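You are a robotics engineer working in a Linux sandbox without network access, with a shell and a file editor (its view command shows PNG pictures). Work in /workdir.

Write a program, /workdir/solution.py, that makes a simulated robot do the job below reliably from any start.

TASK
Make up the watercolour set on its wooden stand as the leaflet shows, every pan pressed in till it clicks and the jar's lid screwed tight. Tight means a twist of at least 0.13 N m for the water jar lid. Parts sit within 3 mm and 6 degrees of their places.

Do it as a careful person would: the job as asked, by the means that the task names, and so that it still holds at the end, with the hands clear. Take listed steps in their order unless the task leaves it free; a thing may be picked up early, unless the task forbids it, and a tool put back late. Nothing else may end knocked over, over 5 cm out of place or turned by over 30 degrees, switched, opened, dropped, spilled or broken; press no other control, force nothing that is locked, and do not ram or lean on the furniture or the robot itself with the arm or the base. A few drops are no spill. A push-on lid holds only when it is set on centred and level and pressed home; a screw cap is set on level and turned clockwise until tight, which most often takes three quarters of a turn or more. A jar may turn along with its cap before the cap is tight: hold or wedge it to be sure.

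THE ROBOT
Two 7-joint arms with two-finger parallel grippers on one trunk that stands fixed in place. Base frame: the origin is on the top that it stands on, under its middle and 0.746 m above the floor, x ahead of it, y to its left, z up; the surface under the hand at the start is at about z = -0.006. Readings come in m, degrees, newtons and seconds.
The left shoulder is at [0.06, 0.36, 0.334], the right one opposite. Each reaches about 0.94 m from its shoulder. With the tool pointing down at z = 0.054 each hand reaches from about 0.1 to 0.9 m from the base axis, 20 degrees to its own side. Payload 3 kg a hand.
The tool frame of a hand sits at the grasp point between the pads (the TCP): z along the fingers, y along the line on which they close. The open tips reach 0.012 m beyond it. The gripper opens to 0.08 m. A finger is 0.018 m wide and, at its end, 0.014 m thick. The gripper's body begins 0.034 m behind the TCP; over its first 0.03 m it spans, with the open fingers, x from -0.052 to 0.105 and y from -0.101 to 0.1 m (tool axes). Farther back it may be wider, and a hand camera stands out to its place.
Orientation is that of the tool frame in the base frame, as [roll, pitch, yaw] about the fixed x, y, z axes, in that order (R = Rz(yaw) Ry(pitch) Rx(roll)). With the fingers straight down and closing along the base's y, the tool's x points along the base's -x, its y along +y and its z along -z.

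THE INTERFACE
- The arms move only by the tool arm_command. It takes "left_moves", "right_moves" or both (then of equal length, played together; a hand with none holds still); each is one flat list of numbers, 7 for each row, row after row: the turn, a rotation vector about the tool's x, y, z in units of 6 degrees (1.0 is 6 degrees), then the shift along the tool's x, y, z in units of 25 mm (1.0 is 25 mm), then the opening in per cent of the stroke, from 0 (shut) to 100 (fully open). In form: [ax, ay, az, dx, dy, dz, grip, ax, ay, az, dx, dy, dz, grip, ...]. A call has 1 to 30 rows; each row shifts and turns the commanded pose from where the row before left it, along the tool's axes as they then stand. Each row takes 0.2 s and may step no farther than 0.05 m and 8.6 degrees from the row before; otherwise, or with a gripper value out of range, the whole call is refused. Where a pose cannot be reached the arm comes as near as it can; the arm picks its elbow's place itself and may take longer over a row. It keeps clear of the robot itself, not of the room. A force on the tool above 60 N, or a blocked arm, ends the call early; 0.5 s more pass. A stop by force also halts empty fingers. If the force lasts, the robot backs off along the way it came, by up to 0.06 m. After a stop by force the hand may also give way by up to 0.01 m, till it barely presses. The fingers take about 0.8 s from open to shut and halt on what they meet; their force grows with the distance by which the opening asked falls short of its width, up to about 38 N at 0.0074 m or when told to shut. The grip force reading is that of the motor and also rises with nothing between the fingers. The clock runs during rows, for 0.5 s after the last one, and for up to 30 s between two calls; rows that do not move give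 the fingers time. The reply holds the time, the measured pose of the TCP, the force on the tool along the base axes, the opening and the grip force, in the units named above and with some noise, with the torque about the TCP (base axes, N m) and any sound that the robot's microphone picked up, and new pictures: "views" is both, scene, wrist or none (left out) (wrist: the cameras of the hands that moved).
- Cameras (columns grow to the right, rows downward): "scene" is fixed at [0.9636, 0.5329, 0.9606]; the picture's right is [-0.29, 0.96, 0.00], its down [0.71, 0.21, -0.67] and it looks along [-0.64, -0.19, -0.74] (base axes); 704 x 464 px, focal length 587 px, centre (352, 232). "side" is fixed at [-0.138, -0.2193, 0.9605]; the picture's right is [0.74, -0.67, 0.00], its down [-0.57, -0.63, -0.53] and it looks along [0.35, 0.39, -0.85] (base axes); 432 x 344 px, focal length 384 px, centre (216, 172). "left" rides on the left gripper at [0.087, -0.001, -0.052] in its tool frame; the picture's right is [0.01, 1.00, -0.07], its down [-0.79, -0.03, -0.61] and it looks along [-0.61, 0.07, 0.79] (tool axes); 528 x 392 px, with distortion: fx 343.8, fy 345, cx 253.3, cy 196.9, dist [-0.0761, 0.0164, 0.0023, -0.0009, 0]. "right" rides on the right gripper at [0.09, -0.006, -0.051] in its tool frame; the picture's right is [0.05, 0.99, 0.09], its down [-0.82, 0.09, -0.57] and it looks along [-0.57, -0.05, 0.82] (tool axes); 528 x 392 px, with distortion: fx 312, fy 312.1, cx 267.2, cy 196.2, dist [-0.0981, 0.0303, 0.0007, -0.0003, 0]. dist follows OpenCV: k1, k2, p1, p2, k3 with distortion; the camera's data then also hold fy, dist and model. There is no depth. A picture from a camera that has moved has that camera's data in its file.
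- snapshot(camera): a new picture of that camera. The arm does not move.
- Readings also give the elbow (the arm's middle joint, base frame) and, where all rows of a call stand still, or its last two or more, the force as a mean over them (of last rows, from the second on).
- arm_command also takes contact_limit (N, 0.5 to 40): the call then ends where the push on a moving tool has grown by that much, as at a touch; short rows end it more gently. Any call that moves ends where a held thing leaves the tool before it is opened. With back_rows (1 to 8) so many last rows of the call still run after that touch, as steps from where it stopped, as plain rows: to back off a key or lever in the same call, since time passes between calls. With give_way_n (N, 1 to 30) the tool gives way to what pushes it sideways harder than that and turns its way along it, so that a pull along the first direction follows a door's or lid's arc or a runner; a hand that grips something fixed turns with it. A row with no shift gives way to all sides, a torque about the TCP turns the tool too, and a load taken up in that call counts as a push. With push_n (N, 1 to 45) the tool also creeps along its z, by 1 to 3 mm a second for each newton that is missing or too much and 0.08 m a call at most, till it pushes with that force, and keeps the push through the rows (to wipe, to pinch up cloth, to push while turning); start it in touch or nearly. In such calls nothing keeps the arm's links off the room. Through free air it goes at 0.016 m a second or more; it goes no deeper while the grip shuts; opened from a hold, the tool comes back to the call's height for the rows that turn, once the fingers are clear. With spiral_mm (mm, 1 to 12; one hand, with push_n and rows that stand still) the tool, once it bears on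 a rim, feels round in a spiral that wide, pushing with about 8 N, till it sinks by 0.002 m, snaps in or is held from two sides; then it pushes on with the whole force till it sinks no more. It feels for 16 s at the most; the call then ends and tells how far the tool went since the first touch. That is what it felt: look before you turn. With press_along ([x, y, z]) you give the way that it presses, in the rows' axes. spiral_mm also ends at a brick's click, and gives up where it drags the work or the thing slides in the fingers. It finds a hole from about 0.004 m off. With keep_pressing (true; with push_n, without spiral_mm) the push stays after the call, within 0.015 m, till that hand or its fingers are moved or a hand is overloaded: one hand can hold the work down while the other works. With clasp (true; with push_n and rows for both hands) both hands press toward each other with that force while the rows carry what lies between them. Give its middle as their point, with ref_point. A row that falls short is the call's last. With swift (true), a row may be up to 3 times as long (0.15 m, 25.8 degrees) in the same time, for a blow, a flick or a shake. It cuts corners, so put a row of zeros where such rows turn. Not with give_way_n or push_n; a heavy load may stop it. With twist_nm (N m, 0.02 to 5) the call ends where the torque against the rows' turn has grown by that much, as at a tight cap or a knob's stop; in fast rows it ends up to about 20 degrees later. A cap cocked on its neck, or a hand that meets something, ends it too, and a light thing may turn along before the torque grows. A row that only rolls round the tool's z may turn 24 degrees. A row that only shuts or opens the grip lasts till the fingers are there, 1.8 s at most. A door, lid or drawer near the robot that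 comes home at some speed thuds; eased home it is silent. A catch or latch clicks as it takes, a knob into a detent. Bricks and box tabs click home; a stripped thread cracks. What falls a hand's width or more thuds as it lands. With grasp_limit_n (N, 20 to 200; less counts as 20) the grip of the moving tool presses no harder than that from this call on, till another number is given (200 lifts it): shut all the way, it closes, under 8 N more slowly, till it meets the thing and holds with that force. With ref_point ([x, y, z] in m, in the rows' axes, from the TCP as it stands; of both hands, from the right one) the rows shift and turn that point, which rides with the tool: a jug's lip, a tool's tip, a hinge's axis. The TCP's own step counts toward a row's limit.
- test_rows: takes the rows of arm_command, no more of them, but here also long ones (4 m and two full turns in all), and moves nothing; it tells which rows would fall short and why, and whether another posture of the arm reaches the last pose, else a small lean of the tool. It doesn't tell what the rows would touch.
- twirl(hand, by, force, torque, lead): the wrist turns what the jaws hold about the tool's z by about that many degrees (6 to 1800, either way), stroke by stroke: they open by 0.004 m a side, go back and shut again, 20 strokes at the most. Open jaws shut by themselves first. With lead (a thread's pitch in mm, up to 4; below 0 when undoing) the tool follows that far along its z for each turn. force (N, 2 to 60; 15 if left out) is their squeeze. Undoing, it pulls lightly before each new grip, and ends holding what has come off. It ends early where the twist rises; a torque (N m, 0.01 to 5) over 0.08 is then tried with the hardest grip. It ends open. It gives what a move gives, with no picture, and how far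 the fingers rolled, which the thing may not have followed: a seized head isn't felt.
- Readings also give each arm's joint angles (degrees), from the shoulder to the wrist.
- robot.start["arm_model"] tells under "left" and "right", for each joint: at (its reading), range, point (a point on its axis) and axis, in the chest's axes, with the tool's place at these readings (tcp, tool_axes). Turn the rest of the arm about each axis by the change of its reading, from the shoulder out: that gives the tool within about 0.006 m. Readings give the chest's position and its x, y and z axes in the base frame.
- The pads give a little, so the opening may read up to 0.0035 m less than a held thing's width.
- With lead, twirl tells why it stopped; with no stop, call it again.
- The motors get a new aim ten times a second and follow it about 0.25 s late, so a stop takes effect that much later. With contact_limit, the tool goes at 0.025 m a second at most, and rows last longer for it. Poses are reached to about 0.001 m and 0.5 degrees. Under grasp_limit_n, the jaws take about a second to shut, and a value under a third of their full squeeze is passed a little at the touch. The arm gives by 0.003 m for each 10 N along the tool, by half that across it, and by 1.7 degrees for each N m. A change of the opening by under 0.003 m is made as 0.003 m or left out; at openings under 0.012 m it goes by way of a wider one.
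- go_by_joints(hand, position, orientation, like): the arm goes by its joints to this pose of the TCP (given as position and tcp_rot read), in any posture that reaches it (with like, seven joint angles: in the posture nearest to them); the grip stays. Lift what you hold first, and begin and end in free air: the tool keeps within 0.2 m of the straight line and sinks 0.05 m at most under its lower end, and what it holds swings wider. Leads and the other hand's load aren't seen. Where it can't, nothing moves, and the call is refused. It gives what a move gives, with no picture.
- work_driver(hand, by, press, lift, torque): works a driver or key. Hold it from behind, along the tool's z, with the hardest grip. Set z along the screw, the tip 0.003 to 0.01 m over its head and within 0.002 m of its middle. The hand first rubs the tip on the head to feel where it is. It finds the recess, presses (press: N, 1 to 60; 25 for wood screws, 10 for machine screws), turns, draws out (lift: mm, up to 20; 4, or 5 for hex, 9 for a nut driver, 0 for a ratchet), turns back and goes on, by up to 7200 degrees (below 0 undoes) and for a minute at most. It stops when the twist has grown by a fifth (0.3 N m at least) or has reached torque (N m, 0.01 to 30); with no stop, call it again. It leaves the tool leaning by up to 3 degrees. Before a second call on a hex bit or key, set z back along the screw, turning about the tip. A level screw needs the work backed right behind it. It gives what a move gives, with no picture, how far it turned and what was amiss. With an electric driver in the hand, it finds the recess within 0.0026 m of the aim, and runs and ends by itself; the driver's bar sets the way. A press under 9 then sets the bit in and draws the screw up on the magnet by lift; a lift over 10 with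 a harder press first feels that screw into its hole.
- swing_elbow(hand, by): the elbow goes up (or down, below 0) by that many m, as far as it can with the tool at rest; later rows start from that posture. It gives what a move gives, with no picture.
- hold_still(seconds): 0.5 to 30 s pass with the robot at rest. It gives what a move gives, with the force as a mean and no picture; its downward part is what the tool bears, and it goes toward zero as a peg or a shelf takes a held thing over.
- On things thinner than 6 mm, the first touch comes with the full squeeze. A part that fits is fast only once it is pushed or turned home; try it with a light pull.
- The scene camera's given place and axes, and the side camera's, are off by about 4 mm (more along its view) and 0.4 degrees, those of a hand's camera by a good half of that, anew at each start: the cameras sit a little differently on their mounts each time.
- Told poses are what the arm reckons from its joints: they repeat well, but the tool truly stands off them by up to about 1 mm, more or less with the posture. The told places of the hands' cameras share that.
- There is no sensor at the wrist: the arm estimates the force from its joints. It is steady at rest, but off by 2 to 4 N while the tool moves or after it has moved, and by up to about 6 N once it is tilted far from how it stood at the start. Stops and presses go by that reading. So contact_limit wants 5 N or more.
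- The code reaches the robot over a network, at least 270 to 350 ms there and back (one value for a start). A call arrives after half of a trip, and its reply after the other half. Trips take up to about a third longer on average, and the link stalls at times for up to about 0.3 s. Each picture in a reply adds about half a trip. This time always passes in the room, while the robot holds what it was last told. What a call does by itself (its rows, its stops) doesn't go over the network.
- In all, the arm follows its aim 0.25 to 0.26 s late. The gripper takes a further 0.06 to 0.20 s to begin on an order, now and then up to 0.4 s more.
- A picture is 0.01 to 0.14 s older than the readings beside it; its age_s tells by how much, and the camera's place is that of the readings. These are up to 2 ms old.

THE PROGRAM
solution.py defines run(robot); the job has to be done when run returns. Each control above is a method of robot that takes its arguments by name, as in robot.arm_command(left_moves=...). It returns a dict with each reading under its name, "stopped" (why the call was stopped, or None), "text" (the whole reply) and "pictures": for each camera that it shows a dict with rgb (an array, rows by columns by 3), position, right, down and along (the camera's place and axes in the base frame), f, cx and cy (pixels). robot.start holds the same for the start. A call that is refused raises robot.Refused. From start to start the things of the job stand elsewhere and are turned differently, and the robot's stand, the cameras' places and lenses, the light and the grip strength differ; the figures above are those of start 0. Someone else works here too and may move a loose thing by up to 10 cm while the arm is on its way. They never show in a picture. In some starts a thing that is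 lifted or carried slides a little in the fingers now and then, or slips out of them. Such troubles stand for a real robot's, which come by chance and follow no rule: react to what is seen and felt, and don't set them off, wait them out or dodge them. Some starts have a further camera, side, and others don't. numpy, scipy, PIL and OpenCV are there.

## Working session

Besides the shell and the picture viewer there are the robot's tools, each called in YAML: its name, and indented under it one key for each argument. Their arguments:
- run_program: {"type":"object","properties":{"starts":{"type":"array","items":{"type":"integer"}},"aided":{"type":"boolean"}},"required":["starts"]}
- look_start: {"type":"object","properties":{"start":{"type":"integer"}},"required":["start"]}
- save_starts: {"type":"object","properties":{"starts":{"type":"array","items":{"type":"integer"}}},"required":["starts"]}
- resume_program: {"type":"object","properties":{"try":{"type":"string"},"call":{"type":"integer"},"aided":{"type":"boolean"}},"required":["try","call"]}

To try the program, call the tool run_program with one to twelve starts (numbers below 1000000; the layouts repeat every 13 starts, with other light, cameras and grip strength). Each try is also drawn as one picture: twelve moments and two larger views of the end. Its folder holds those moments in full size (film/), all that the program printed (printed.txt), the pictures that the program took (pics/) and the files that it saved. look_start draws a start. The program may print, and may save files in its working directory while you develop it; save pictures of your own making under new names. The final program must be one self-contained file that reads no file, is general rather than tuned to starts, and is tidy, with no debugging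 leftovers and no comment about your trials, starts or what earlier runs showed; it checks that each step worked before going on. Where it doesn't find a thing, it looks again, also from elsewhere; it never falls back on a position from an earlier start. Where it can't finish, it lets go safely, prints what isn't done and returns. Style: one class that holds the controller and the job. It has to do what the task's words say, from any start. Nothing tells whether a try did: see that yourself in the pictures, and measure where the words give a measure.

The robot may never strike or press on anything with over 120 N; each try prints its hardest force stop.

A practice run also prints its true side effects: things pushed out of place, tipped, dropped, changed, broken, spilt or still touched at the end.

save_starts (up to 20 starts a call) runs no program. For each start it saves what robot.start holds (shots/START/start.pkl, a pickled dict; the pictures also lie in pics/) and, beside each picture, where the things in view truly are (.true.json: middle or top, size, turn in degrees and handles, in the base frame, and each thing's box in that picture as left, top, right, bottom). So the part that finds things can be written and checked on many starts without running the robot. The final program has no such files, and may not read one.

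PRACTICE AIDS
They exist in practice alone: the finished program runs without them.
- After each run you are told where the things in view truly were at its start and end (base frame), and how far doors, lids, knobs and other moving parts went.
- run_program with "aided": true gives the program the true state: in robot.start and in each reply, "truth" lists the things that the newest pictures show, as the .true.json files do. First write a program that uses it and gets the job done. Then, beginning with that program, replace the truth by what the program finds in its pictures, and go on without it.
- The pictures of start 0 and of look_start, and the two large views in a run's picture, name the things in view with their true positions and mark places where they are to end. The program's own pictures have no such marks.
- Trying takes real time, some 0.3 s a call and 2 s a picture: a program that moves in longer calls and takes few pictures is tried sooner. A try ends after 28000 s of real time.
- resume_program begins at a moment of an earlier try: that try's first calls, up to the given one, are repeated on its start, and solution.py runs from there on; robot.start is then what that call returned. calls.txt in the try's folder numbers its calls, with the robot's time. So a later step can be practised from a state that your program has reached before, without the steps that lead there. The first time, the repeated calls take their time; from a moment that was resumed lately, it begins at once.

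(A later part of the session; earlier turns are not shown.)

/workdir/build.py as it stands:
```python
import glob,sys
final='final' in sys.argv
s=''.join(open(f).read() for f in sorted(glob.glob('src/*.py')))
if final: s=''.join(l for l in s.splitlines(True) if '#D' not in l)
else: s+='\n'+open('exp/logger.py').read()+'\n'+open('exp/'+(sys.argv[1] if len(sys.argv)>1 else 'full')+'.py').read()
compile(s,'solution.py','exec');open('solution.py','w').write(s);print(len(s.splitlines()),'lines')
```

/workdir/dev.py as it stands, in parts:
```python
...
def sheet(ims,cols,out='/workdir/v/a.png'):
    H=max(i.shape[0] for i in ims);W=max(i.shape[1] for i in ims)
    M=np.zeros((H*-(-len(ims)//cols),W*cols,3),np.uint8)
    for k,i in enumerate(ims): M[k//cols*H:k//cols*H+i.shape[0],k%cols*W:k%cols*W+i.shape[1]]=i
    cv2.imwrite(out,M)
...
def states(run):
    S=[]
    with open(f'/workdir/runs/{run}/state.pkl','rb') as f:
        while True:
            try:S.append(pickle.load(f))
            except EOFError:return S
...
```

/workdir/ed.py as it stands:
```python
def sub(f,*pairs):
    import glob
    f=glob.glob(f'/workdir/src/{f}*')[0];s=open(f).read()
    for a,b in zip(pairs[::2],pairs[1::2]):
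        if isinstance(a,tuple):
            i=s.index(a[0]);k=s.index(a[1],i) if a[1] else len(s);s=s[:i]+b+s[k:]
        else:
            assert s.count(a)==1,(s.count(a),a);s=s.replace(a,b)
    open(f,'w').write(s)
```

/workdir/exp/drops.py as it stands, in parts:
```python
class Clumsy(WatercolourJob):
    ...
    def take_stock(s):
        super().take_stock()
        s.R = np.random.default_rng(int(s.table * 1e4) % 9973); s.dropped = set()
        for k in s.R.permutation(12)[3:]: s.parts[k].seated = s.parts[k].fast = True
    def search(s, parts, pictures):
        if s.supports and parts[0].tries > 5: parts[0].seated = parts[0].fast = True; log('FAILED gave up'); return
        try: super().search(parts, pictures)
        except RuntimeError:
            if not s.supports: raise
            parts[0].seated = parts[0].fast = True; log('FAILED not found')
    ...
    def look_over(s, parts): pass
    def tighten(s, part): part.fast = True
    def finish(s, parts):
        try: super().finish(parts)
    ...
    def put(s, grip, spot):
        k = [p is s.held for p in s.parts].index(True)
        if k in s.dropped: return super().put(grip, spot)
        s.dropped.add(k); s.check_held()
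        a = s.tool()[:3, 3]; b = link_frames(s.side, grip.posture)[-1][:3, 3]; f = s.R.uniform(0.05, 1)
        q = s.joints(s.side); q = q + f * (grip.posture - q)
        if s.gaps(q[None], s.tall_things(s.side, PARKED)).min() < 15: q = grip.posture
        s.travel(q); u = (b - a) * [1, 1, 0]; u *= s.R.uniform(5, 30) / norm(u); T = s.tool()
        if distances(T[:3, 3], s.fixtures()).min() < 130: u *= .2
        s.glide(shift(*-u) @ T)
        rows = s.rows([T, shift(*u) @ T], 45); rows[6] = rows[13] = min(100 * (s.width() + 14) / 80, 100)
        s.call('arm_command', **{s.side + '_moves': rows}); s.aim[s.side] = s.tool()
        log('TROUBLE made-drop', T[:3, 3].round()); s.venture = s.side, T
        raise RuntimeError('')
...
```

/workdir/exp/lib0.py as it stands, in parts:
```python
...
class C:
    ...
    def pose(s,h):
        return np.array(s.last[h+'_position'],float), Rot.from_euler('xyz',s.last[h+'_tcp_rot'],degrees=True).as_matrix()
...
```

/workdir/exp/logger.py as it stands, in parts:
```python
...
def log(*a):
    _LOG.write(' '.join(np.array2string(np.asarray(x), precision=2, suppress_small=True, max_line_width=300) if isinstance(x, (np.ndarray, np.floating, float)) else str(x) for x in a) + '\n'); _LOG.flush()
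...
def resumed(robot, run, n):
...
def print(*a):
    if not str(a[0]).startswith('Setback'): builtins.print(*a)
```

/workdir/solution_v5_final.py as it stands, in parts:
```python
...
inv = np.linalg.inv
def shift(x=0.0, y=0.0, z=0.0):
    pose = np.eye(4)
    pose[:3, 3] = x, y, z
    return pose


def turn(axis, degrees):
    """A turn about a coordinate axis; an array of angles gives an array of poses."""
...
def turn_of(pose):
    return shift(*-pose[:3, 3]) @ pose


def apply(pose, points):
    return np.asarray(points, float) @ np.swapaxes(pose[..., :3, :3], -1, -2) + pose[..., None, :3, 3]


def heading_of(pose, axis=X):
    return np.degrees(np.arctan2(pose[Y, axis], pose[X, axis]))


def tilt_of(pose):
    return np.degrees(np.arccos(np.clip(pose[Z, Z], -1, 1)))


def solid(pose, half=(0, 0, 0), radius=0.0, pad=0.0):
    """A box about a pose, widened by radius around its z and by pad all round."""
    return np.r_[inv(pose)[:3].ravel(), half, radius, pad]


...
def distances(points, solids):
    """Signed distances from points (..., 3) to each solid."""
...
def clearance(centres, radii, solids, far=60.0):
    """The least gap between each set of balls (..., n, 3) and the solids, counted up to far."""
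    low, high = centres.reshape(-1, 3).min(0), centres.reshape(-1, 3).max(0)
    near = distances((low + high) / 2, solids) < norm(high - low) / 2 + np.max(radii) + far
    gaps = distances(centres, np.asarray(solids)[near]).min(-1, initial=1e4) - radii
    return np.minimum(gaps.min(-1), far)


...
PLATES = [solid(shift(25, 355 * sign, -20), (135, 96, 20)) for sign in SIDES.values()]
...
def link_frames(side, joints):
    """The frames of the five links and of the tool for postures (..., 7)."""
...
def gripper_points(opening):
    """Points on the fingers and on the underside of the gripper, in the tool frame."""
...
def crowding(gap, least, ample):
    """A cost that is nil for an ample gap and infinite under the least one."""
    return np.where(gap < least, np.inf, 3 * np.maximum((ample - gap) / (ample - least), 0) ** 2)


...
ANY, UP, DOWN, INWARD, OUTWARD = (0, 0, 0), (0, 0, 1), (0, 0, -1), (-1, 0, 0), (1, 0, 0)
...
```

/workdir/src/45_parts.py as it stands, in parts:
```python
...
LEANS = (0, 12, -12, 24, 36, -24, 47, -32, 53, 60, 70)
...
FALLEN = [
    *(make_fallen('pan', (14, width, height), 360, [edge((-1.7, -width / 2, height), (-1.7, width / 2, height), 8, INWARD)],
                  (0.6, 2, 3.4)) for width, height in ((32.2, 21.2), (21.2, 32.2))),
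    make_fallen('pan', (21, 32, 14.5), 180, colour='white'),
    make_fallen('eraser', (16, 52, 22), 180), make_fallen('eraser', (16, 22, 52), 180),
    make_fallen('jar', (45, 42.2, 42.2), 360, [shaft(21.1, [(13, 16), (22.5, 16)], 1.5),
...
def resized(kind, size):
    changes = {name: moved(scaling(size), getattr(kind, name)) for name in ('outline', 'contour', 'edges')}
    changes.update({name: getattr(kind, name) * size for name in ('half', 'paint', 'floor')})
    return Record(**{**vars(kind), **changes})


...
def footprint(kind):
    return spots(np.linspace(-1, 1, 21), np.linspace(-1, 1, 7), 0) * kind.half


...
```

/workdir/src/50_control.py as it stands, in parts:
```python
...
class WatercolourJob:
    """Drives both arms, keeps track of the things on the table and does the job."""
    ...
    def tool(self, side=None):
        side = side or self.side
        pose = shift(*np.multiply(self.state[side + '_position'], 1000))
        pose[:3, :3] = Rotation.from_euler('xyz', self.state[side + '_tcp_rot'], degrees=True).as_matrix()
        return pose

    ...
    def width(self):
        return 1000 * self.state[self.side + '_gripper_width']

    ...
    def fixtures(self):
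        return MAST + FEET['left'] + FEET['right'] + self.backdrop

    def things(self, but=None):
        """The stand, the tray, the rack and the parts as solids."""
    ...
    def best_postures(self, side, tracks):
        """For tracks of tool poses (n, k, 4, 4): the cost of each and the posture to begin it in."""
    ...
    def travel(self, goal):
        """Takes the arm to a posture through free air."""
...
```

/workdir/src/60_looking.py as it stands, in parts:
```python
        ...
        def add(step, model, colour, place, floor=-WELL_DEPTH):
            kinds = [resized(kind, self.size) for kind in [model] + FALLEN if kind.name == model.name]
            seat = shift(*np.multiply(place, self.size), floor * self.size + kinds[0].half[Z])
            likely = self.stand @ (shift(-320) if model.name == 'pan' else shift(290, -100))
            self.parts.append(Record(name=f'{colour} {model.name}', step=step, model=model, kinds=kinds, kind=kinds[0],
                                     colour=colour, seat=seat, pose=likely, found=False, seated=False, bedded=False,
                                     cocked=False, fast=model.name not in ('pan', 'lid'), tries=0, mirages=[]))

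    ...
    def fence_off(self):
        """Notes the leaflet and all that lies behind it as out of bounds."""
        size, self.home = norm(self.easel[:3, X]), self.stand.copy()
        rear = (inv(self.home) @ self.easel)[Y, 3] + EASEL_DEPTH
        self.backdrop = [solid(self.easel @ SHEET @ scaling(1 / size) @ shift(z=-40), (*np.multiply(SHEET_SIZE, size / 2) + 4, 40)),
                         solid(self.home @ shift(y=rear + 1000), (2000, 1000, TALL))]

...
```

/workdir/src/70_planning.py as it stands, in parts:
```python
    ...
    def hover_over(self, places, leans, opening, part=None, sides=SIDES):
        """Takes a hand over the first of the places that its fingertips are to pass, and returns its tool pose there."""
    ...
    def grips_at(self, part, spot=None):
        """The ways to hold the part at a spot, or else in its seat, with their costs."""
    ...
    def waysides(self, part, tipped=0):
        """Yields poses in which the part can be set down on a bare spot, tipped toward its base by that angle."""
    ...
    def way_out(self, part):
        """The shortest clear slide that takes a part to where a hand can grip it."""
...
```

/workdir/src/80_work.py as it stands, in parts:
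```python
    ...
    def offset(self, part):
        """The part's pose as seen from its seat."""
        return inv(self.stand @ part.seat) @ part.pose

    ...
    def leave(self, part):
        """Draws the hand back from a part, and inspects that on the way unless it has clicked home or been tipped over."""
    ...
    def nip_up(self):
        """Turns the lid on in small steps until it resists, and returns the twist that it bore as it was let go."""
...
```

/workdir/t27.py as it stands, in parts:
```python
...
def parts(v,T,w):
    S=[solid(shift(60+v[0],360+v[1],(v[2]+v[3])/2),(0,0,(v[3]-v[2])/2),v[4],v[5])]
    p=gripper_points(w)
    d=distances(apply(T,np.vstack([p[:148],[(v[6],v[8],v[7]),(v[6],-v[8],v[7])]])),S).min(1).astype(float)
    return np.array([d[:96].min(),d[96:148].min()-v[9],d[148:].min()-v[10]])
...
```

```bash
cd /workdir && python - <<'E'
from ed import sub
sub('80',"""        part.fast = tight
        self.leave(part)
        if not (tight and part.seated and max(sunk, -self.offset(part)[Z, 3]) > 0.6 * travel):
            part.cocked, part.seated, part.fast = True, False, False
""","""        self.leave(part)
        part.fast = tight and part.seated and max(sunk, -self.offset(part)[Z, 3]) > 0.6 * travel
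        if not part.fast:
            part.cocked, part.seated = True, False
""")
E
cat > t42.py <<'E'
"""offline: rake plans for the failures of run 019"""
from mc import *
import os
for r in sorted(os.listdir('runs')):
    if not r.startswith('019'):continue
    S=states(r);n=0;seen=set()
    for l in open(f'runs/{r}/log.txt'):
        if l.startswith('  #'):n=int(l.split()[0][1:])
        if 'no hand gets at' in l and l not in seen:
            seen.add(l);name=l.split('at the ')[1].strip()
            c=[s for s in S if s['n']==n and any(p.name==name and p.found and not p.seated for p in s['parts'])]
            j=WatercolourJob.__new__(WatercolourJob);j.__dict__.update(c[0]);j.fence_off();j.head_for=lambda *a:0;j.balked=[]
            p=[p for p in j.parts if p.name==name and not p.seated][0];t0=time.time()
            o=f'{r} {n} {name} easel{(inv(j.easel)@p.pose)[:3,3].round()} h{heading_of(inv(j.easel)@p.pose):.0f} stand{(inv(j.stand)@p.pose)[:3,3].round()} takes {len(j.grips_at(p,p.pose))} puts {len(j.grips_at(p))}'
            try:
                way=j.way_out(p);o+=f' way {way.round()}'
                top = shift(*p.pose[:3, 3] + np.abs(p.pose[Z, :3]) @ p.kind.half * np.array(UP))
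                w=j.hover_over([shift(*share * way) @ top for share in (0, 0.5, 1)], LEANS[:7], 0, p);o+=f' lean {180-tilt_of(w):.0f}'
            except RuntimeError as e:o+=' !! '+str(e)
            print(o,f'{time.time()-t0:.0f}s')
E
OMP_NUM_THREADS=1 python t42.py
```

```text
019_start144 453 yellow pencil easel[115. -64.   5.] h-5 stand[100. 140. -14.] takes 0 puts 138 way [ -9. -69.   0.] lean 0 6s
019_start146 740 black lid easel[169. -88.  17.] h-121 stand[119.  65.   0.] takes 0 puts 295 way [ 24. -32.   0.] lean 12 13s
019_start148 274 brown pan easel[-220. -205.   17.] h-138 stand[-286.  -13.   -0.] takes 0 puts 0 !! no hand gets at the brown pan 0s
019_start148 577 yellow pencil easel[109. -50.   4.] h-4 stand[  5. 181. -13.] takes 0 puts 139 way [-37.  16.   0.] lean 0 7s
019_start148 764 black lid easel[ 252. -124.    2.] h-151 stand[150. 131. -14.] takes 0 puts 54 way [  2. -20.   0.] lean 12 4s
019_start149 204 teal pan easel[-19. -20.   8.] h-56 stand[-69. 153. -11.] takes 0 puts 15 way [-10.  17.   0.] lean 24 2s
019_start149 536 blue wash brush easel[161. -25.   5.] h-0 stand[112. 126. -14.] takes 0 puts 92 !! no hand gets at the blue wash brush 2s
019_start149 580 red round brush easel[123. -39.   5.] h4 stand[ 72. 116. -14.] takes 0 puts 81 !! no hand gets at the red round brush 1s
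019_start153 401 white dish easel[  52. -423.   10.] h65 stand[ 122. -193.   -9.] takes 0 puts 224 way [18. -9.  0.] lean 47 3s
019_start153 576 yellow pencil easel[227. -38.   6.] h-7 stand[225. 208. -13.] takes 0 puts 134 !! no hand gets at the yellow pencil 1s
019_start153 616 blue wash brush easel[143. -75.   6.] h-8 stand[150. 158. -13.] takes 0 puts 122 way [-11.  17.   0.] lean 0 3s
```

```bash
cd /workdir && cat > t43.py <<'E'
from mc import *
def topview(j,p,size=600,span=900):
    c=j.stand[:3,3];u,v=np.meshgrid(*[np.linspace(-span/2,span/2,size)]*2)
    im=np.full((size,size,3),255,np.uint8)
    for z,col in((3,(200,200,200)),(12,(150,150,150)),(24,(90,90,90))):
        pts=apply(j.stand,np.stack([u,-v,0*u+j.table-c[2]+z],-1).reshape(-1,3))
        im[(distances(pts,j.things(p)+j.fixtures()+PLATES).min(1)<0).reshape(size,size)]=col
    pts[:,2]=p.pose[2,3];im[(distances(pts,[solid(p.pose,p.kind.half)])[:,0]<0).reshape(size,size)]=(0,0,255)
    return im[100:500]
if __name__=='__main__':
  ims=[]
  for r,n,name in(('019_start148',274,'brown pan'),('019_start149',536,'blue wash brush'),('019_start149',580,'red round brush'),('019_start153',576,'yellow pencil')):
    c=[s for s in states(r) if s['n']==n and any(p.name==name and p.found and not p.seated for p in s['parts'])]
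    j=WatercolourJob.__new__(WatercolourJob);j.__dict__.update(c[0]);j.fence_off()
    p=[p for p in j.parts if p.name==name and not p.seated][0];print(p.kind.half,p.kind.fallen,tilt_of(p.pose),p.tries)
    ims.append(topview(j,p))
  sheet(ims,2)
E
python t43.py
```

```text
[ 7.24 16.64 10.96] True 0.0 1
[96.51  4.72  4.72] False 0.0 1
[96.51  4.72  4.72] False 0.0 1
[95.75  4.68  4.68] False 0.0 1
```

View /workdir/v/a.png

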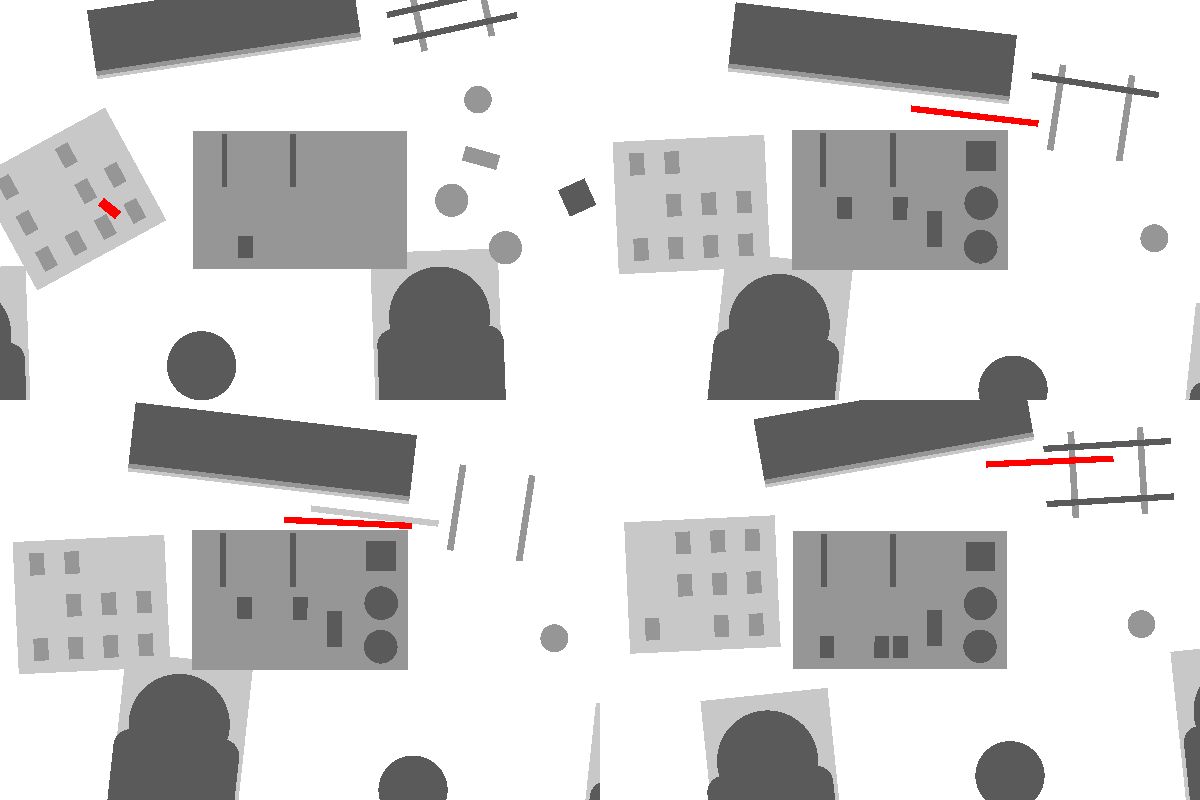

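```bash
cd /workdir && python - <<'E'
from ed import sub
sub('70',"""        room = min(distances(shape, others).min(), 2) - 1
        for length in (20, 40, 70, 120, 190, 260):
            for way in length * turn(Z, heading_of(self.easel) + np.arange(0, 360, 15))[:, :3, X]:
""","""        room = min(distances(shape, others).min() - 4, 1)
        for length in (20, 40, 70, 120, 190, 260, 340):
            for way in length * (self.stand @ turn(Z, np.linspace(0, 360, 4 * (length // 12 + 2), False)))[:, :3, X]:
""")
E
OMP_NUM_THREADS=1 python t42.py | sed 's/easel.*takes/takes/'
```

```text
019_start144 453 yellow pencil takes 0 puts 138 way [-12. -69.   0.] lean 0 5s
019_start146 740 black lid takes 0 puts 295 way [ 24. -32.   0.] lean 12 10s
019_start148 274 brown pan takes 0 puts 0 way [ 17. -11.   0.] lean 0 6s
019_start148 577 yellow pencil takes 0 puts 139 way [-38.  14.   0.] lean 12 5s
019_start148 764 black lid takes 0 puts 54 way [ -1. -20.   0.] lean 12 3s
019_start149 204 teal pan takes 0 puts 15 way [-12.  16.   0.] lean 24 1s
019_start149 536 blue wash brush takes 0 puts 92 !! no hand gets at the blue wash brush 3s
019_start149 580 red round brush takes 0 puts 81 way [  13. -119.    0.] lean 12 3s
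019_start153 401 white dish takes 0 puts 224 way [20. -2.  0.] lean 47 3s
019_start153 576 yellow pencil takes 0 puts 134 way [20. -2.  0.] !! no hand gets there 2s
019_start153 616 blue wash brush takes 0 puts 122 way [-16.  12.   0.] lean 0 3s
```

```bash
cd /workdir && cat > t44.py <<'E'
from t43 import *
def get(r,n,name):
    c=[s for s in states(r) if s['n']==n and any(p.name==name and p.found and not p.seated for p in s['parts'])]
    j=WatercolourJob.__new__(WatercolourJob);j.__dict__.update(c[0]);j.fence_off();j.head_for=lambda *a:0;j.balked=[]
    return j,[p for p in j.parts if p.name==name and not p.seated][0]
if __name__=='__main__':
  j,p=get('019_start148',274,'brown pan')
  for k in [p.kind]+[resized(k,j.size) for k in FALLEN]:
    p.kind=k;W=list(j.waysides(p,70));P=[q for w in W[:12] for q in j.grips_at(p,w)];print(k.name,k.half,len(W),len(P),sorted({(q.heading,q.lean) for q in P})[:12])
  j,p=get('019_start149',536,'blue wash brush')
  shape, others = apply(p.pose, footprint(p.kind)), j.things(p) + j.fixtures() + PLATES
  room = min(distances(shape, others).min() - 4, 1);print(room)
  for length in (120, 190, 260, 340,420):
    for way in length * (j.stand @ turn(Z, np.linspace(0, 360, 4 * (length // 12 + 2), False)))[:, :3, X]:
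        if distances(shape + np.linspace(0, way, length // 5)[:, None], others).min() > room:print(way.round(),sorted(round(t.cost) for t in j.grips_at(p,shift(*way)@p.pose))[:3])
E
OMP_NUM_THREADS=1 python t44.py
```

```text
pan [ 7.24 16.64 10.96] 4 17 [(0, 36), (0, 47), (0, 53), (180, -32), (180, -24)]
pan [ 7.24 16.64 10.96] 4 17 [(0, 36), (0, 47), (0, 53), (180, -32), (180, -24)]
pan [ 7.24 10.96 16.64] 4 17 [(0, 36), (0, 47), (0, 53), (180, -32), (180, -24)]
pan [10.85 16.54  7.49] 4 17 [(0, 36), (0, 47), (0, 53), (180, -32), (180, -24)]
eraser [ 8.27 26.88 11.37] 4 17 [(0, 36), (0, 47), (0, 53), (180, -32), (180, -24)]
eraser [ 8.27 11.37 26.88] 4 17 [(0, 36), (0, 47), (0, 53), (180, -32), (180, -24)]
jar [23.26 21.81 21.81] 4 27 [(0, 24), (0, 36), (0, 47), (0, 53), (180, -32), (180, -24), (180, -12)]
1
[ 18. 119.   0.] []
[  3. 120.   0.] []
[-13. 119.   0.] []
[ 14. 189.   0.] []
[ -3. 190.   0.] []
[-21. 189.   0.] []
[  7. 260.   0.] []
[-10. 260.   0.] []
[-28. 258.   0.] []
[ 17. 340.   0.] []
[ -1. 340.   0.] []
[-19. 339.   0.] []
[-37. 338.   0.] []
[  8. 420.   0.] [1, 1, 1]
[-10. 420.   0.] [1, 1, 1]
[-28. 419.   0.] [1, 1, 1]
[-45. 418.   0.] [1, 1, 1]
```

```bash
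cd /workdir && python - <<'E'
from ed import sub
sub('70',"(20, 40, 70, 120, 190, 260, 340)","(20, 40, 70, 120, 190, 260, 340, 420)")
E
cat > exp/nip.py <<'E'
def run(robot):
    j = resumed(robot, '020_start157', 614); j.work = j.tool(); j.opening[j.side] = j.width()
    j.nip_up(); j.nip_up()
E
python build.py nip; grep -n "  #61[345] " runs/020_start157/log.txt | cut -c1-100
python - <<'E'
s=open('/workdir/exp/drops.py').read()
s=s.replace("for k in s.R.permutation(12)[3:]: s.parts[k].seated = s.parts[k].fast = True","for k in [*s.R.permutation(12)[2:], 13, 14]: s.parts[k].seated = s.parts[k].fast = True\n        s.dropped = {15, 19}")
s=s.replace("    def tighten(s, part): part.fast = True\n","").replace("tries > 5","tries > 7")
s=s.replace("f = s.R.uniform(0.05, 1)","f = s.R.uniform(0.3, 0.9)")
s=s.replace("        s.travel(q); u","""        if not s.held.kind.long:
            T = link_frames(s.side, grip.posture)[-1]
            C = np.array([shift(*(s.easel @ shift(x, -y))[:2, 3], T[2, 3]) @ turn(Z, h) @ turn_of(T) for x in s.R.uniform(-100, 150, 2) for y in (30, 45) for h in s.R.uniform(0, 360, 8)])
            c, Q = s.best_postures(s.side, C[:, None]); c += crowding(clearance(apply(C, gripper_points(60)), 0, s.fixtures()), 15, 20)
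            if np.isfinite(c.min()): q = Q[c.argmin()]
        s.travel(q); u""")
open('/workdir/exp/drops2.py','w').write(s)
E
```

```text
1758 lines
901:  #613 1257s/1173 twirl r [ 417.4 -275.1   60. ] [-180.    0.  174.] F [ 1. -1.  1.] w 61.6 {'by
902:  #614 1258s/1174 arm_c r [ 417.4 -275.1   59.9] [-180.    0. -179.] F [ 1. -1.  1.] w 55.5  
904:  #615 1260s/1175 arm_c r [ 417.5 -275.5   80.5] [-180.    0. -179.] F [ 1. -1.  1.] w 55.5  
```

resume_program:
  try: "020_start157"
  call: 614

```text
start 157: the program ran to its end; ended at 1278 s after 18 calls; force stops 0; side effects: none; picture: runs/030_start157/film.png
truly, at the start (base frame, m): wooden paint stand middle [0.342, -0.155, 0.009], turned -87.0 degrees; mixing dish middle [0.204, -0.336, 0.002], turned 5.0 degrees; mixing dish middle [0.225, -0.42, 0.002], turned -12.0 degrees; square water jar middle [0.269, -0.572, 0.016], turned -54.0 degrees; block eraser middle [0.327, -0.389, 0.001], turned -22.0 degrees; red round brush middle [0.511, -0.479, 0.013], turned -88.0 degrees; blue wash brush middle [0.428, -0.482, 0.013], turned -88.0 degrees; yellow sketching pencil middle [0.469, -0.478, 0.013], turned -88.0 degrees; white paint pan middle [0.293, 0.11, 0.008], turned -63.0 degrees; yellow paint pan middle [0.215, 0.128, 0.008], turned -63.0 degrees; orange paint pan middle [0.326, 0.184, 0.008], turned -63.0 degrees; red paint pan middle [0.247, 0.201, 0.008], turned -63.0 degrees; pink paint pan middle [0.169, 0.219, 0.008], turned -63.0 degrees; green paint pan middle [0.225, 0.247, 0.008], turned -63.0 degrees; blue paint pan middle [0.238, 0.082, 0.008], turned -63.0 degrees; grey paint pan middle [0.27, 0.156, 0.008], turned -63.0 degrees
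truly, at the end (base frame, m): wooden paint stand middle [0.359, -0.151, 0.009], turned -94.0 degrees; mixing dish middle [0.281, -0.267, 0.015], turned 45.0 degrees; mixing dish middle [0.344, -0.271, 0.015], turned 17.0 degrees; square water jar middle [0.416, -0.276, 0.029], turned 84.0 degrees; block eraser middle [0.314, -0.2, 0.014], turned 86.0 degrees; red round brush middle [0.395, -0.095, 0.023], turned -94.0 degrees; blue wash brush middle [0.422, -0.098, 0.023], turned -94.0 degrees; yellow sketching pencil middle [0.448, -0.1, 0.023], turned -94.0 degrees; white paint pan middle [0.356, -0.014, 0.013], turned -94.0 degrees; yellow paint pan middle [0.354, -0.041, 0.013], turned -94.0 degrees; orange paint pan middle [0.352, -0.068, 0.013], turned -94.0 degrees; red paint pan middle [0.35, -0.096, 0.013], turned -94.0 degrees; pink paint pan middle [0.348, -0.123, 0.013], turned -94.0 degrees; green paint pan middle [0.346, -0.151, 0.013], turned -94.0 degrees; blue paint pan middle [0.298, -0.009, 0.013], turned -94.0 degrees; grey paint pan middle [0.296, -0.037, 0.013], turned -94.0 degrees
```

```bash
cd /workdir && cut -c1-110 runs/030_start157/log.txt; python build.py drops2
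```

```text
  #615 1260s/197 arm_c r [ 417.5 -275.3   60.6] [-180.    0. -179.] F [ 1. -1.  1.] w 39.5  
  #616 1260s/199 arm_c r [ 417.5 -275.3   60.6] [-180.    0. -179.] F [ 1. -1.  1.] w 39.5  
  #617 1262s/201 arm_c r [ 417.5 -275.3   60.6] [-180.    0. -180.] F [ 1. -1.  0.] w 39.5  
  #618 1262s/202 arm_c r [ 417.5 -275.3   60.6] [-180.    0.  180.] F [ 1. -1.  1.] w 39.5  
  #619 1264s/204 arm_c r [ 417.5 -275.3   60.6] [-180.    0.  179.] F [ 2. -1.  1.] w 39.5  
  #620 1264s/205 arm_c r [ 417.5 -275.4   60.6] [-180.    0.  179.] F [ 2. -2.  1.] w 39.5  
  #621 1266s/207 arm_c r [ 417.5 -275.4   60.6] [-180.    0.  179.] F [ 2. -2.  1.] w 39.5  
  #622 1266s/208 arm_c r [ 417.5 -275.4   60.6] [-180.    0.  178.] F [ 2. -2.  1.] w 39.5  
  #623 1268s/210 arm_c r [ 417.4 -275.4   60.6] [-180.    0.  178.] F [ 1. -2.  1.] w 39.5  
  #624 1269s/212 arm_c r [ 417.6 -275.3   59.6] [-180.    0.  178.] F [ 1. -2.  1.] w 55.9  
NIP 3.2 0.16 0.39 0.14
  #625 1270s/213 arm_c r [ 417.6 -275.3   59.6] [-180.    0. -179.] F [ 2. -2.  1.] w 55.9  
  #626 1272s/215 arm_c r [ 417.4 -275.2   59.7] [-180.    0. -180.] F [ 1. -1.  1.] w 39.5  
  #627 1273s/217 arm_c r [ 417.4 -275.2   59.7] [-180.    0. -180.] F [ 1. -1.  2.] w 39.5  
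  #628 1274s/219 arm_c r [ 417.5 -275.2   59.7] [-180.    0. -180.] F [ 1. -2.  2.] w 39.5  
  #629 1275s/220 arm_c r [ 417.5 -275.2   59.7] [-180.    0. -180.] F [ 1. -2.  2.] w 39.5  
  #630 1276s/222 arm_c r [ 417.4 -275.2   59.7] [-180.    0.  180.] F [ 1. -2.  2.] w 39.5  
  #631 1277s/224 arm_c r [ 417.4 -275.2   59.6] [-180.    0.  179.] F [ 1. -2.  2.] w 55.5  
NIP 1.6 0.13 0.42 0.12
  #632 1278s/224 arm_c r [ 417.4 -275.2   59.6] [-180.    0. -179.] F [ 1. -2.  1.] w 55.5  
1797 lines
```

run_program:
  starts: [187,188,185,194,182,192]
  aided: true

```text
start 187: the program ran to its end; ended at 1316 s after 550 calls; force stops 0; side effects: none; picture: runs/031_start187/film.png
truly, at the start (base frame, m): wooden paint stand middle [0.243, -0.157, 0.007], turned -92.0 degrees; mixing dish middle [0.234, -0.384, 0.0], turned -1.0 degrees; mixing dish middle [0.16, -0.463, 0.0], turned -9.0 degrees; square water jar middle [0.232, -0.573, 0.014], turned -68.0 degrees; block eraser middle [0.297, -0.431, -0.001], turned -18.0 degrees; red round brush middle [0.574, -0.388, 0.011], turned -80.0 degrees; blue wash brush middle [0.493, -0.403, 0.011], turned -80.0 degrees; yellow sketching pencil middle [0.533, -0.393, 0.011], turned -80.0 degrees; white paint pan middle [0.291, 0.119, 0.006], turned -64.0 degrees; yellow paint pan middle [0.214, 0.136, 0.006], turned -64.0 degrees; grey paint pan middle [0.269, 0.164, 0.006], turned -64.0 degrees; red paint pan middle [0.247, 0.209, 0.006], turned -64.0 degrees; pink paint pan middle [0.169, 0.227, 0.006], turned -64.0 degrees; orange paint pan middle [0.324, 0.191, 0.006], turned -64.0 degrees; blue paint pan middle [0.236, 0.091, 0.006], turned -64.0 degrees; green paint pan middle [0.224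, 0.254, 0.006], turned -64.0 degrees
truly, at the end (base frame, m): wooden paint stand middle [0.25, -0.147, 0.007], turned -102.0 degrees; mixing dish middle [0.234, -0.384, 0.0], turned -1.0 degrees; mixing dish middle [0.16, -0.463, 0.0], turned -9.0 degrees; square water jar middle [0.289, -0.278, 0.027], turned -13.0 degrees; block eraser middle [0.199, -0.19, 0.012], turned -102.0 degrees; red round brush middle [0.294, -0.096, 0.022], turned -102.0 degrees; blue wash brush middle [0.321, -0.103, 0.022], turned -102.0 degrees; yellow sketching pencil middle [0.347, -0.106, 0.022], turned -102.0 degrees; white paint pan middle [0.291, 0.119, 0.006], turned -64.0 degrees; yellow paint pan middle [0.214, 0.136, 0.006], turned -64.0 degrees; grey paint pan middle [0.269, 0.164, 0.006], turned -64.0 degrees; red paint pan middle [0.25, -0.092, 0.011], turned -102.0 degrees; pink paint pan middle [0.244, -0.118, 0.011], turned 78.0 degrees; orange paint pan middle [0.324, 0.191, 0.006], turned -64.0 degrees; blue paint pan middle [0.236, 0.091, 0.006], turned -64.0 degrees; green paint pan middle [0.224, 0.254, 0.006], turned -64.0 degrees
The watercolour set is made up.

start 188: the program ran to its end; ended at 1486 s after 567 calls; force stops 1, the hardest at 60 N; side effects: none; picture: runs/031_start188/film.png
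truly, at the start (base frame, m): wooden paint stand middle [0.265, 0.2, 0.01], turned -84.0 degrees; mixing dish middle [0.181, -0.022, 0.003], turned -16.0 degrees; mixing dish middle [0.1, -0.091, 0.003], turned 11.0 degrees; square water jar middle [0.182, -0.118, 0.017], turned -52.0 degrees; block eraser middle [0.306, -0.056, 0.002], turned 25.0 degrees; red round brush middle [0.469, -0.077, 0.014], turned -92.0 degrees; blue wash brush middle [0.385, -0.073, 0.014], turned -92.0 degrees; yellow sketching pencil middle [0.427, -0.073, 0.014], turned -92.0 degrees; white paint pan middle [0.238, 0.433, 0.009], turned -81.0 degrees; yellow paint pan middle [0.166, 0.475, 0.009], turned -81.0 degrees; orange paint pan middle [0.293, 0.495, 0.009], turned -81.0 degrees; red paint pan middle [0.221, 0.537, 0.009], turned -81.0 degrees; pink paint pan middle [0.15, 0.579, 0.009], turned -81.0 degrees; green paint pan middle [0.213, 0.588, 0.009], turned -81.0 degrees; blue paint pan middle [0.174, 0.423, 0.009], turned -81.0 degrees; grey paint pan middle [0.23, 0.485, 0.009], turned -81.0 degrees
truly, at the end (base frame, m): wooden paint stand middle [0.265, 0.2, 0.01], turned -84.0 degrees; mixing dish middle [0.181, -0.022, 0.003], turned -16.0 degrees; mixing dish middle [0.1, -0.091, 0.003], turned 11.0 degrees; square water jar middle [0.344, 0.087, 0.03], turned -175.0 degrees; block eraser middle [0.229, 0.144, 0.014], turned -84.0 degrees; red round brush middle [0.408, 0.438, -0.002], turned -88.0 degrees; blue wash brush middle [0.423, 0.178, -0.002], turned -88.0 degrees; yellow sketching pencil middle [0.345, 0.271, 0.024], turned -84.0 degrees; white paint pan middle [0.239, 0.432, 0.009], turned -81.0 degrees; yellow paint pan middle [0.166, 0.475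, 0.009], turned -81.0 degrees; orange paint pan middle [0.293, 0.495, 0.009], turned -81.0 degrees; red paint pan middle [0.221, 0.537, 0.009], turned -81.0 degrees; pink paint pan middle [0.25, 0.226, 0.014], turned -84.0 degrees; green paint pan middle [0.213, 0.589, 0.009], turned -81.0 degrees; blue paint pan middle [0.301, 0.135, 0.019], turned 97.0 degrees; grey paint pan middle [0.23, 0.485, 0.009], turned -81.0 degrees
The watercolour set is made up.

start 185: the program ran to its end; ended at 1352 s after 536 calls; force stops 1, the hardest at 60 N; side effects: none; picture: runs/031_start185/film.png
truly, at the start (base frame, m): wooden paint stand middle [0.35, -0.157, 0.014], turned -88.0 degrees; mixing dish middle [0.203, -0.392, 0.007], turned 9.0 degrees; mixing dish middle [0.211, -0.472, 0.007], turned 2.0 degrees; square water jar middle [0.136, -0.505, 0.021], turned -90.0 degrees; block eraser middle [0.292, -0.392, 0.006], turned 24.0 degrees; red round brush middle [0.457, -0.474, 0.018], turned -85.0 degrees; blue wash brush middle [0.377, -0.48, 0.018], turned -85.0 degrees; yellow sketching pencil middle [0.417, -0.475, 0.018], turned -85.0 degrees; white paint pan middle [0.273, 0.094, 0.012], turned -76.0 degrees; yellow paint pan middle [0.2, 0.128, 0.012], turned -76.0 degrees; grey paint pan middle [0.26, 0.143, 0.012], turned -76.0 degrees; red paint pan middle [0.248, 0.193, 0.012], turned -76.0 degrees; pink paint pan middle [0.175, 0.227, 0.012], turned -76.0 degrees; green paint pan middle [0.235, 0.242, 0.012], turned -76.0 degrees; blue paint pan middle [0.212, 0.078, 0.012], turned -76.0 degrees; teal paint pan middle [0.333, 0.109, 0.012], turned -76.0 degrees
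truly, at the end (base frame, m): wooden paint stand middle [0.35, -0.157, 0.014], turned -88.0 degrees; mixing dish middle [0.203, -0.392, 0.007], turned 9.0 degrees; mixing dish middle [0.211, -0.472, 0.007], turned 2.0 degrees; square water jar middle [0.418, -0.271, 0.033], turned -89.0 degrees; block eraser middle [0.313, -0.209, 0.018], turned -88.0 degrees; red round brush middle [0.378, -0.099, 0.028], turned -88.0 degrees; blue wash brush middle [0.499, -0.224, 0.003], turned -76.0 degrees; yellow sketching pencil middle [0.432, -0.095, 0.028], turned -88.0 degrees; white paint pan middle [0.273, 0.094, 0.012], turned -76.0 degrees; yellow paint pan middle [0.2, 0.128, 0.012], turned -76.0 degrees; grey paint pan middle [0.26, 0.143, 0.012], turned -76.0 degrees; red paint pan middle [0.248, 0.193, 0.012], turned -76.0 degrees; pink paint pan middle [0.175, 0.227, 0.012], turned -76.0 degrees; green paint pan middle [0.338, -0.158, 0.018], turned 92.0 degrees; blue paint pan middle [0.212, 0.078, 0.012], turned -76.0 degrees; teal paint pan middle [0.278, -0.054, 0.018], turned 92.0 degrees
The watercolour set is made up.

start 194: the program ran to its end; ended at 1475 s after 617 calls; force stops 2, the hardest at 60 N; side effects: none; picture: runs/031_start194/film.png
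truly, at the start (base frame, m): wooden paint stand middle [0.352, -0.086, 0.011], turned -91.0 degrees; mixing dish middle [0.166, -0.287, 0.005], turned -21.0 degrees; mixing dish middle [0.179, -0.38, 0.005], turned 3.0 degrees; square water jar middle [0.214, -0.496, 0.018], turned -62.0 degrees; block eraser middle [0.259, -0.333, 0.004], turned -29.0 degrees; red round brush middle [0.439, -0.395, 0.015], turned -91.0 degrees; blue wash brush middle [0.358, -0.394, 0.015], turned -91.0 degrees; yellow sketching pencil middle [0.398, -0.393, 0.015], turned -91.0 degrees; white paint pan middle [0.321, 0.187, 0.01], turned -74.0 degrees; yellow paint pan middle [0.248, 0.218, 0.01], turned -74.0 degrees; orange paint pan middle [0.366, 0.252, 0.01], turned -74.0 degrees; red paint pan middle [0.293, 0.283, 0.01], turned -74.0 degrees; pink paint pan middle [0.221, 0.314, 0.01], turned -74.0 degrees; purple paint pan middle [0.339, 0.348, 0.01], turned -74.0 degrees; blue paint pan middle [0.262, 0.17, 0.01], turned -74.0 degrees; grey paint pan middle [0.307, 0.235, 0.01], turned -74.0 degrees
truly, at the end (base frame, m): wooden paint stand middle [0.354, -0.086, 0.011], turned -92.0 degrees; mixing dish middle [0.166, -0.287, 0.005], turned -21.0 degrees; mixing dish middle [0.179, -0.38, 0.005], turned 3.0 degrees; square water jar middle [0.414, -0.206, 0.03], turned -3.0 degrees; block eraser middle [0.312, -0.137, 0.016], turned -92.0 degrees; red round brush middle [0.387, -0.029, 0.025], turned -92.0 degrees; blue wash brush middle [0.414, -0.032, 0.025], turned -92.0 degrees; yellow sketching pencil middle [0.439, -0.051, 0.025], turned -92.0 degrees; white paint pan middle [0.321, 0.187, 0.01], turned -74.0 degrees; yellow paint pan middle [0.248,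 0.218, 0.01], turned -74.0 degrees; orange paint pan middle [0.366, 0.252, 0.01], turned -74.0 degrees; red paint pan middle [0.293, 0.283, 0.01], turned -74.0 degrees; pink paint pan middle [0.221, 0.314, 0.01], turned -74.0 degrees; purple paint pan middle [0.339, 0.348, 0.01], turned -74.0 degrees; blue paint pan middle [0.262, 0.17, 0.01], turned -74.0 degrees; grey paint pan middle [0.288, 0.022, 0.015], turned 88.0 degrees
The watercolour set is made up.

start 182: the program ran to its end; ended at 1595 s after 582 calls; force stops 1, the hardest at 82 N; side effects: none; picture: runs/031_start182/film.png
truly, at the start (base frame, m): wooden paint stand middle [0.308, 0.179, 0.01], turned -92.0 degrees; mixing dish middle [0.15, 0.067, 0.003], turned 21.0 degrees; mixing dish middle [0.197, -0.031, 0.003], turned 23.0 degrees; square water jar middle [0.113, -0.09, 0.017], turned -96.0 degrees; block eraser middle [0.318, -0.064, 0.002], turned 20.0 degrees; red round brush middle [0.485, -0.137, 0.014], turned -83.0 degrees; blue wash brush middle [0.405, -0.146, 0.014], turned -83.0 degrees; yellow sketching pencil middle [0.445, -0.139, 0.014], turned -83.0 degrees; white paint pan middle [0.276, 0.436, 0.009], turned -110.0 degrees; yellow paint pan middle [0.23, 0.513, 0.009], turned -110.0 degrees; grey paint pan middle [0.295, 0.489, 0.009], turned -110.0 degrees; red paint pan middle [0.314, 0.542, 0.009], turned -110.0 degrees; pink paint pan middle [0.268, 0.619, 0.009], turned -110.0 degrees; green paint pan middle [0.333, 0.596, 0.009], turned -110.0 degrees; blue paint pan middle [0.211, 0.459, 0.009], turned -110.0 degrees; teal paint pan middle [0.341, 0.413, 0.009], turned -110.0 degrees
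truly, at the end (base frame, m): wooden paint stand middle [0.308, 0.179, 0.01], turned -92.0 degrees; mixing dish middle [0.15, 0.067, 0.003], turned 21.0 degrees; mixing dish middle [0.197, -0.031, 0.003], turned 23.0 degrees; square water jar middle [0.368, 0.059, 0.029], turned -92.0 degrees; block eraser middle [0.266, 0.129, 0.014], turned -92.0 degrees; red round brush middle [0.305, 0.267, 0.026], turned -86.0 degrees; blue wash brush middle [0.459, 0.141, -0.001], turned -93.0 degrees; yellow sketching pencil middle [0.474, 0.213, -0.002], turned -90.0 degrees; white paint pan middle [0.276, 0.436, 0.009], turned -110.0 degrees; yellow paint pan middle [0.3, 0.286, 0.014], turned -92.0 degrees; grey paint pan middle [0.295, 0.489, 0.009], turned -110.0 degrees; red paint pan middle [0.314, 0.542, 0.009], turned -110.0 degrees; pink paint pan middle [0.297, 0.205, 0.014], turned 88.0 degrees; green paint pan middle [0.333, 0.596, 0.009], turned -110.0 degrees; blue paint pan middle [0.211, 0.459, 0.009], turned -110.0 degrees; teal paint pan middle [0.341, 0.413, 0.009], turned -110.0 degrees
The watercolour set is made up.

start 192: the program ran to its end; ended at 1642 s after 661 calls; force stops 1, the hardest at 60 N; side effects: none; picture: runs/031_start192/film.png
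truly, at the start (base frame, m): wooden paint stand middle [0.28, 0.138, 0.01], turned -96.0 degrees; mixing dish middle [0.099, 0.024, 0.003], turned 12.0 degrees; mixing dish middle [0.308, -0.175, 0.003], turned -11.0 degrees; square water jar middle [0.039, -0.223, 0.017], turned -81.0 degrees; block eraser middle [0.171, -0.14, 0.002], turned -31.0 degrees; red round brush middle [0.477, -0.202, 0.014], turned -93.0 degrees; blue wash brush middle [0.394, -0.197, 0.014], turned -93.0 degrees; yellow sketching pencil middle [0.436, -0.197, 0.014], turned -93.0 degrees; white paint pan middle [0.329, 0.351, 0.009], turned -94.0 degrees; yellow paint pan middle [0.269, 0.407, 0.009], turned -94.0 degrees; grey paint pan middle [0.332, 0.403, 0.009], turned -94.0 degrees; red paint pan middle [0.336, 0.455, 0.009], turned -94.0 degrees; pink paint pan middle [0.276, 0.511, 0.009], turned -94.0 degrees; orange paint pan middle [0.396, 0.399, 0.009], turned -94.0 degrees; blue paint pan middle [0.265, 0.355, 0.009], turned -94.0 degrees; green paint pan middle [0.339, 0.507, 0.009], turned -94.0 degrees
truly, at the end (base frame, m): wooden paint stand middle [0.29, 0.144, 0.01], turned -104.0 degrees; mixing dish middle [0.099, 0.024, 0.003], turned 12.0 degrees; mixing dish middle [0.308, -0.175, 0.003], turned -11.0 degrees; square water jar middle [0.325, 0.012, 0.03], turned 166.0 degrees; block eraser middle [0.237, 0.104, 0.015], turned -103.0 degrees; red round brush middle [0.335, 0.193, 0.025], turned -104.0 degrees; blue wash brush middle [0.405, -0.068, 0.006], turned -67.0 degrees; yellow sketching pencil middle [0.415, -0.032, -0.002], turned -93.0 degrees; white paint pan middle [0.328, 0.352, 0.009], turned -94.0 degrees; yellow paint pan middle [0.268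, 0.408, 0.009], turned -94.0 degrees; grey paint pan middle [0.297, 0.227, 0.014], turned 76.0 degrees; red paint pan middle [0.336, 0.455, 0.009], turned -94.0 degrees; pink paint pan middle [0.276, 0.512, 0.009], turned -94.0 degrees; orange paint pan middle [0.277, 0.147, 0.014], turned 76.0 degrees; blue paint pan middle [0.265, 0.356, 0.009], turned -94.0 degrees; green paint pan middle [0.339, 0.507, 0.009], turned -94.0 degrees
The watercolour set is made up.
```

```bash
cd /workdir && cat ev.py; cat lg.py; for r in 188 185 194 182 192; do echo "== $r"; grep -B2 -A1 "force limit\|above 60\|60 N\|exceed" runs/031_start$r/log.txt | cut -c1-250 | head -9; done
```

```text
"""compact event list of runs"""
import sys,re
for r in sys.argv[1:]:
    print('==',r);o='';t=0
    for l in open(r+'/log.txt'):
        l=re.sub(r'\s+',' ',l).replace('[ ','[').replace(' ]',']').strip();w=l.split()
        if l.startswith('#'):
            m=re.match(r'#(\d+) (\d+)s',l)
            if m:n,t=m.groups()
            if 'REFUSED' in l:o+=' refused'
            if 'left the tool' in l:o+=' DROP'
        elif l.startswith('PLAN'):
            m=re.match(r'PLAN (.*) (l|r)\w+ (\d+) (\d+) lean (\S+) tips (\S+) (\S+) cost \S+ \S+ (N|\[)',l);print(o);o=f'#{n} {t}s {m[1][-10:]} {m[2]}{m[5]}'+(' t'+m[6])*(m[6] in('10.5','36.5'))+' VIA'*(m[8]=='[')
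        elif l.startswith('gripped'):o+=' g'+w[1]
        elif l.startswith('INSERT'):o+=' i'+re.findall(r'\[(.*?)\]',l)[0].split()[2][:4]
        elif l.startswith('SEAT'):
            v=[float(x) for x in re.findall(r'\[(.*?)\]',l)[0].split()];o+=(' ok' if 'True' in l else ' OFF')+'('+','.join(f'{x:.1f}' for x in v[:3])+''.join(f',{x:.0f}' for x in v[3:] if 'True' not in l)+')'
        elif l.startswith('OVER') and 'False' in l:o+=' <'+l[:70]+'>'
        elif l.startswith('PRESSED'):o+=(' click' if 'True' in l else ' NOCLICK')+re.findall(r'\[(.*?)\]',l)[0].split()[2][:2]
        elif l.startswith(('TROUBLE','FAILED','Traceback','STAND AG','NO VIEW','TWIRL')) or 'Error' in l:o+=(' <'+l.replace('TROUBLE ','').replace('the ','')[-34:]+'>')*(l!='TROUBLE')
        elif l.startswith('found') and o.startswith('#'):o+=' found'+str([round(float(x)) for x in re.findall(r'\[(.*?)\]',l)[0].split()])+f' c{float(w[w.index("cost")+1]):.0f}'+'F'*('FALLEN' in l)+f' T{float(w[-1]):.0f}'*(float(w[-1])>1)+f'#{n}'
    print(o,'END',t)
import sys,re
r,key=sys.argv[1:3];a,b=map(int,sys.argv[3:5]);w=int(sys.argv[5]) if len(sys.argv)>5 else 0
L=open(f'runs/{r}/log.txt').read().splitlines()
k=[i for i,l in enumerate(L) if re.search(key,l)][w]
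for l in L[max(k-a,0):k+b+1]:
    l=re.sub(r'\s+',' ',l);l=re.sub(r'(\d)\.(?=[ \]])',r'\1',l).replace('[ ','[').replace(' ]',']').replace("{'views': 'wrist'}",'PIC').replace("'contact_limit': ",'cl').replace('arm_c ','')
    l=re.sub(r's/\d+','s',l);l=re.sub(r"\{'stopped': .stopped in (row \d+) \(\w+ hand\): the force on the tool changed.*",r'STOP \1',l)
    print(l[:230])
== 188
  #414 1060s/1151 arm_c l [403.7 173.9  14.1] [ 180.   -0. -180.] F [-0. -2.  2.] w 0. {'contact_limit': 6} {'stopped': "stopped in row 10 (left hand): the force on the tool changed by as much as was asked; the commanded pose now lies on the row's li
  #415 1066s/1157 arm_c l [404.  289.7  14.2] [-180.   -0. -180.] F [-1. -6. 12.] w 0. {'contact_limit': 22} 
  #416 1072s/1162 arm_c l [401.3 384.1  14.2] [-179.   -0. -180.] F [-2. -1.  2.] w 0. {'contact_limit': 22} {'stopped': 'stopped in row 25 (left hand): the force on the tool passed its limit at 60 N (the readings are from after the stop); the comman
RAKED red round brush [ -2.73 339.99   0.  ] [ -2.4 210.2   2.6] [-1.9 -1.3  2.1]
== 185
  #23 54s/49 go_by r [ 388.2 -200.8  128.3] [-180.  -12. -178.] F [-1. -2. -0.] w 79.9 q [ 17.  -2.   8. 155.   8.  39.  16.] dq 3  
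  #24 56s/50 arm_c r [ 372.2 -200.9   37.3] [-180.  -12. -178.] F [-1. -2.  0.] w 0.  
  #25 58s/52 arm_c r [ 372.2 -201.2   29.1] [-180.  -12. -178.] F [-0. -2. -0.] w 4.1 {'contact_limit': 6} {'stopped': 'stopped in row 10 (right hand): the force on the tool passed its limit at 60 N (the readings are from after the stop); the command
felt 15.45 16.77
== 194
  SEAT blue wash brush False [51.84 -0.69  5.61  0.    0.   -0.92]
  #362 885s/915 arm_c r [410.8 -76.8  40.4] [180.  12.  87.] F [ 0.  0. -0.] w 13. {'contact_limit': 9} 
  #363 886s/916 arm_c r [411.  -75.3  43.1] [180.  12.  87.] F [1. 1. 6.] w 0.  {'stopped': 'stopped in row 1 (right hand): the force on the tool passed its limit at 60 N (the readings are from after the stop); the commanded pose is now the measured 
TROUBLE the blue wash brush is not squarely in the fingers
--
  SEAT blue wash brush False [46.51  0.47  5.61  0.    0.   -1.23]
  #373 910s/936 arm_c l [410.7 -76.3  41.6] [-180.  -24.   87.] F [-0.  1.  2.] w 13. {'contact_limit': 9} 
  #374 911s/937 arm_c l [410.4 -76.9  43.7] [179. -24.  88.] F [-1.  1.  4.] w 6.1  {'stopped': 'stopped in row 1 (left hand): the force on the tool passed its limit at 60 N (the readings are from after the stop); the commanded pose is now the measur
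  gripped -3.02 [-0.3   0.03  2.14  0.55  0.4   0.11] blue wash brush [ -1.55   0.    13.13  -2.28 156.06  10.91]
== 182
== 192
  stand 0.87 353 [ 0.04 -0.05  0.14  0.    0.   -0.  ]
  #288 744s/828 arm_c l [234.7  91.1  34.6] [180. -12.  84.] F [-0. -0.  0.] w 49.5 {'contact_limit': 7} 
  #289 746s/831 arm_c l [234.4  91.7  27. ] [-180.  -12.   84.] F [0. 2. 2.] w 49.5 {'contact_limit': 7} {'stopped': 'stopped in row 10 (left hand): the force on the tool passed its limit at 60 N (the readings are from after the stop); the commanded 
  INSERT pale pink eraser (0, 0) [0.21 0.05 0.34] [0.5 1.6 1.5]
```

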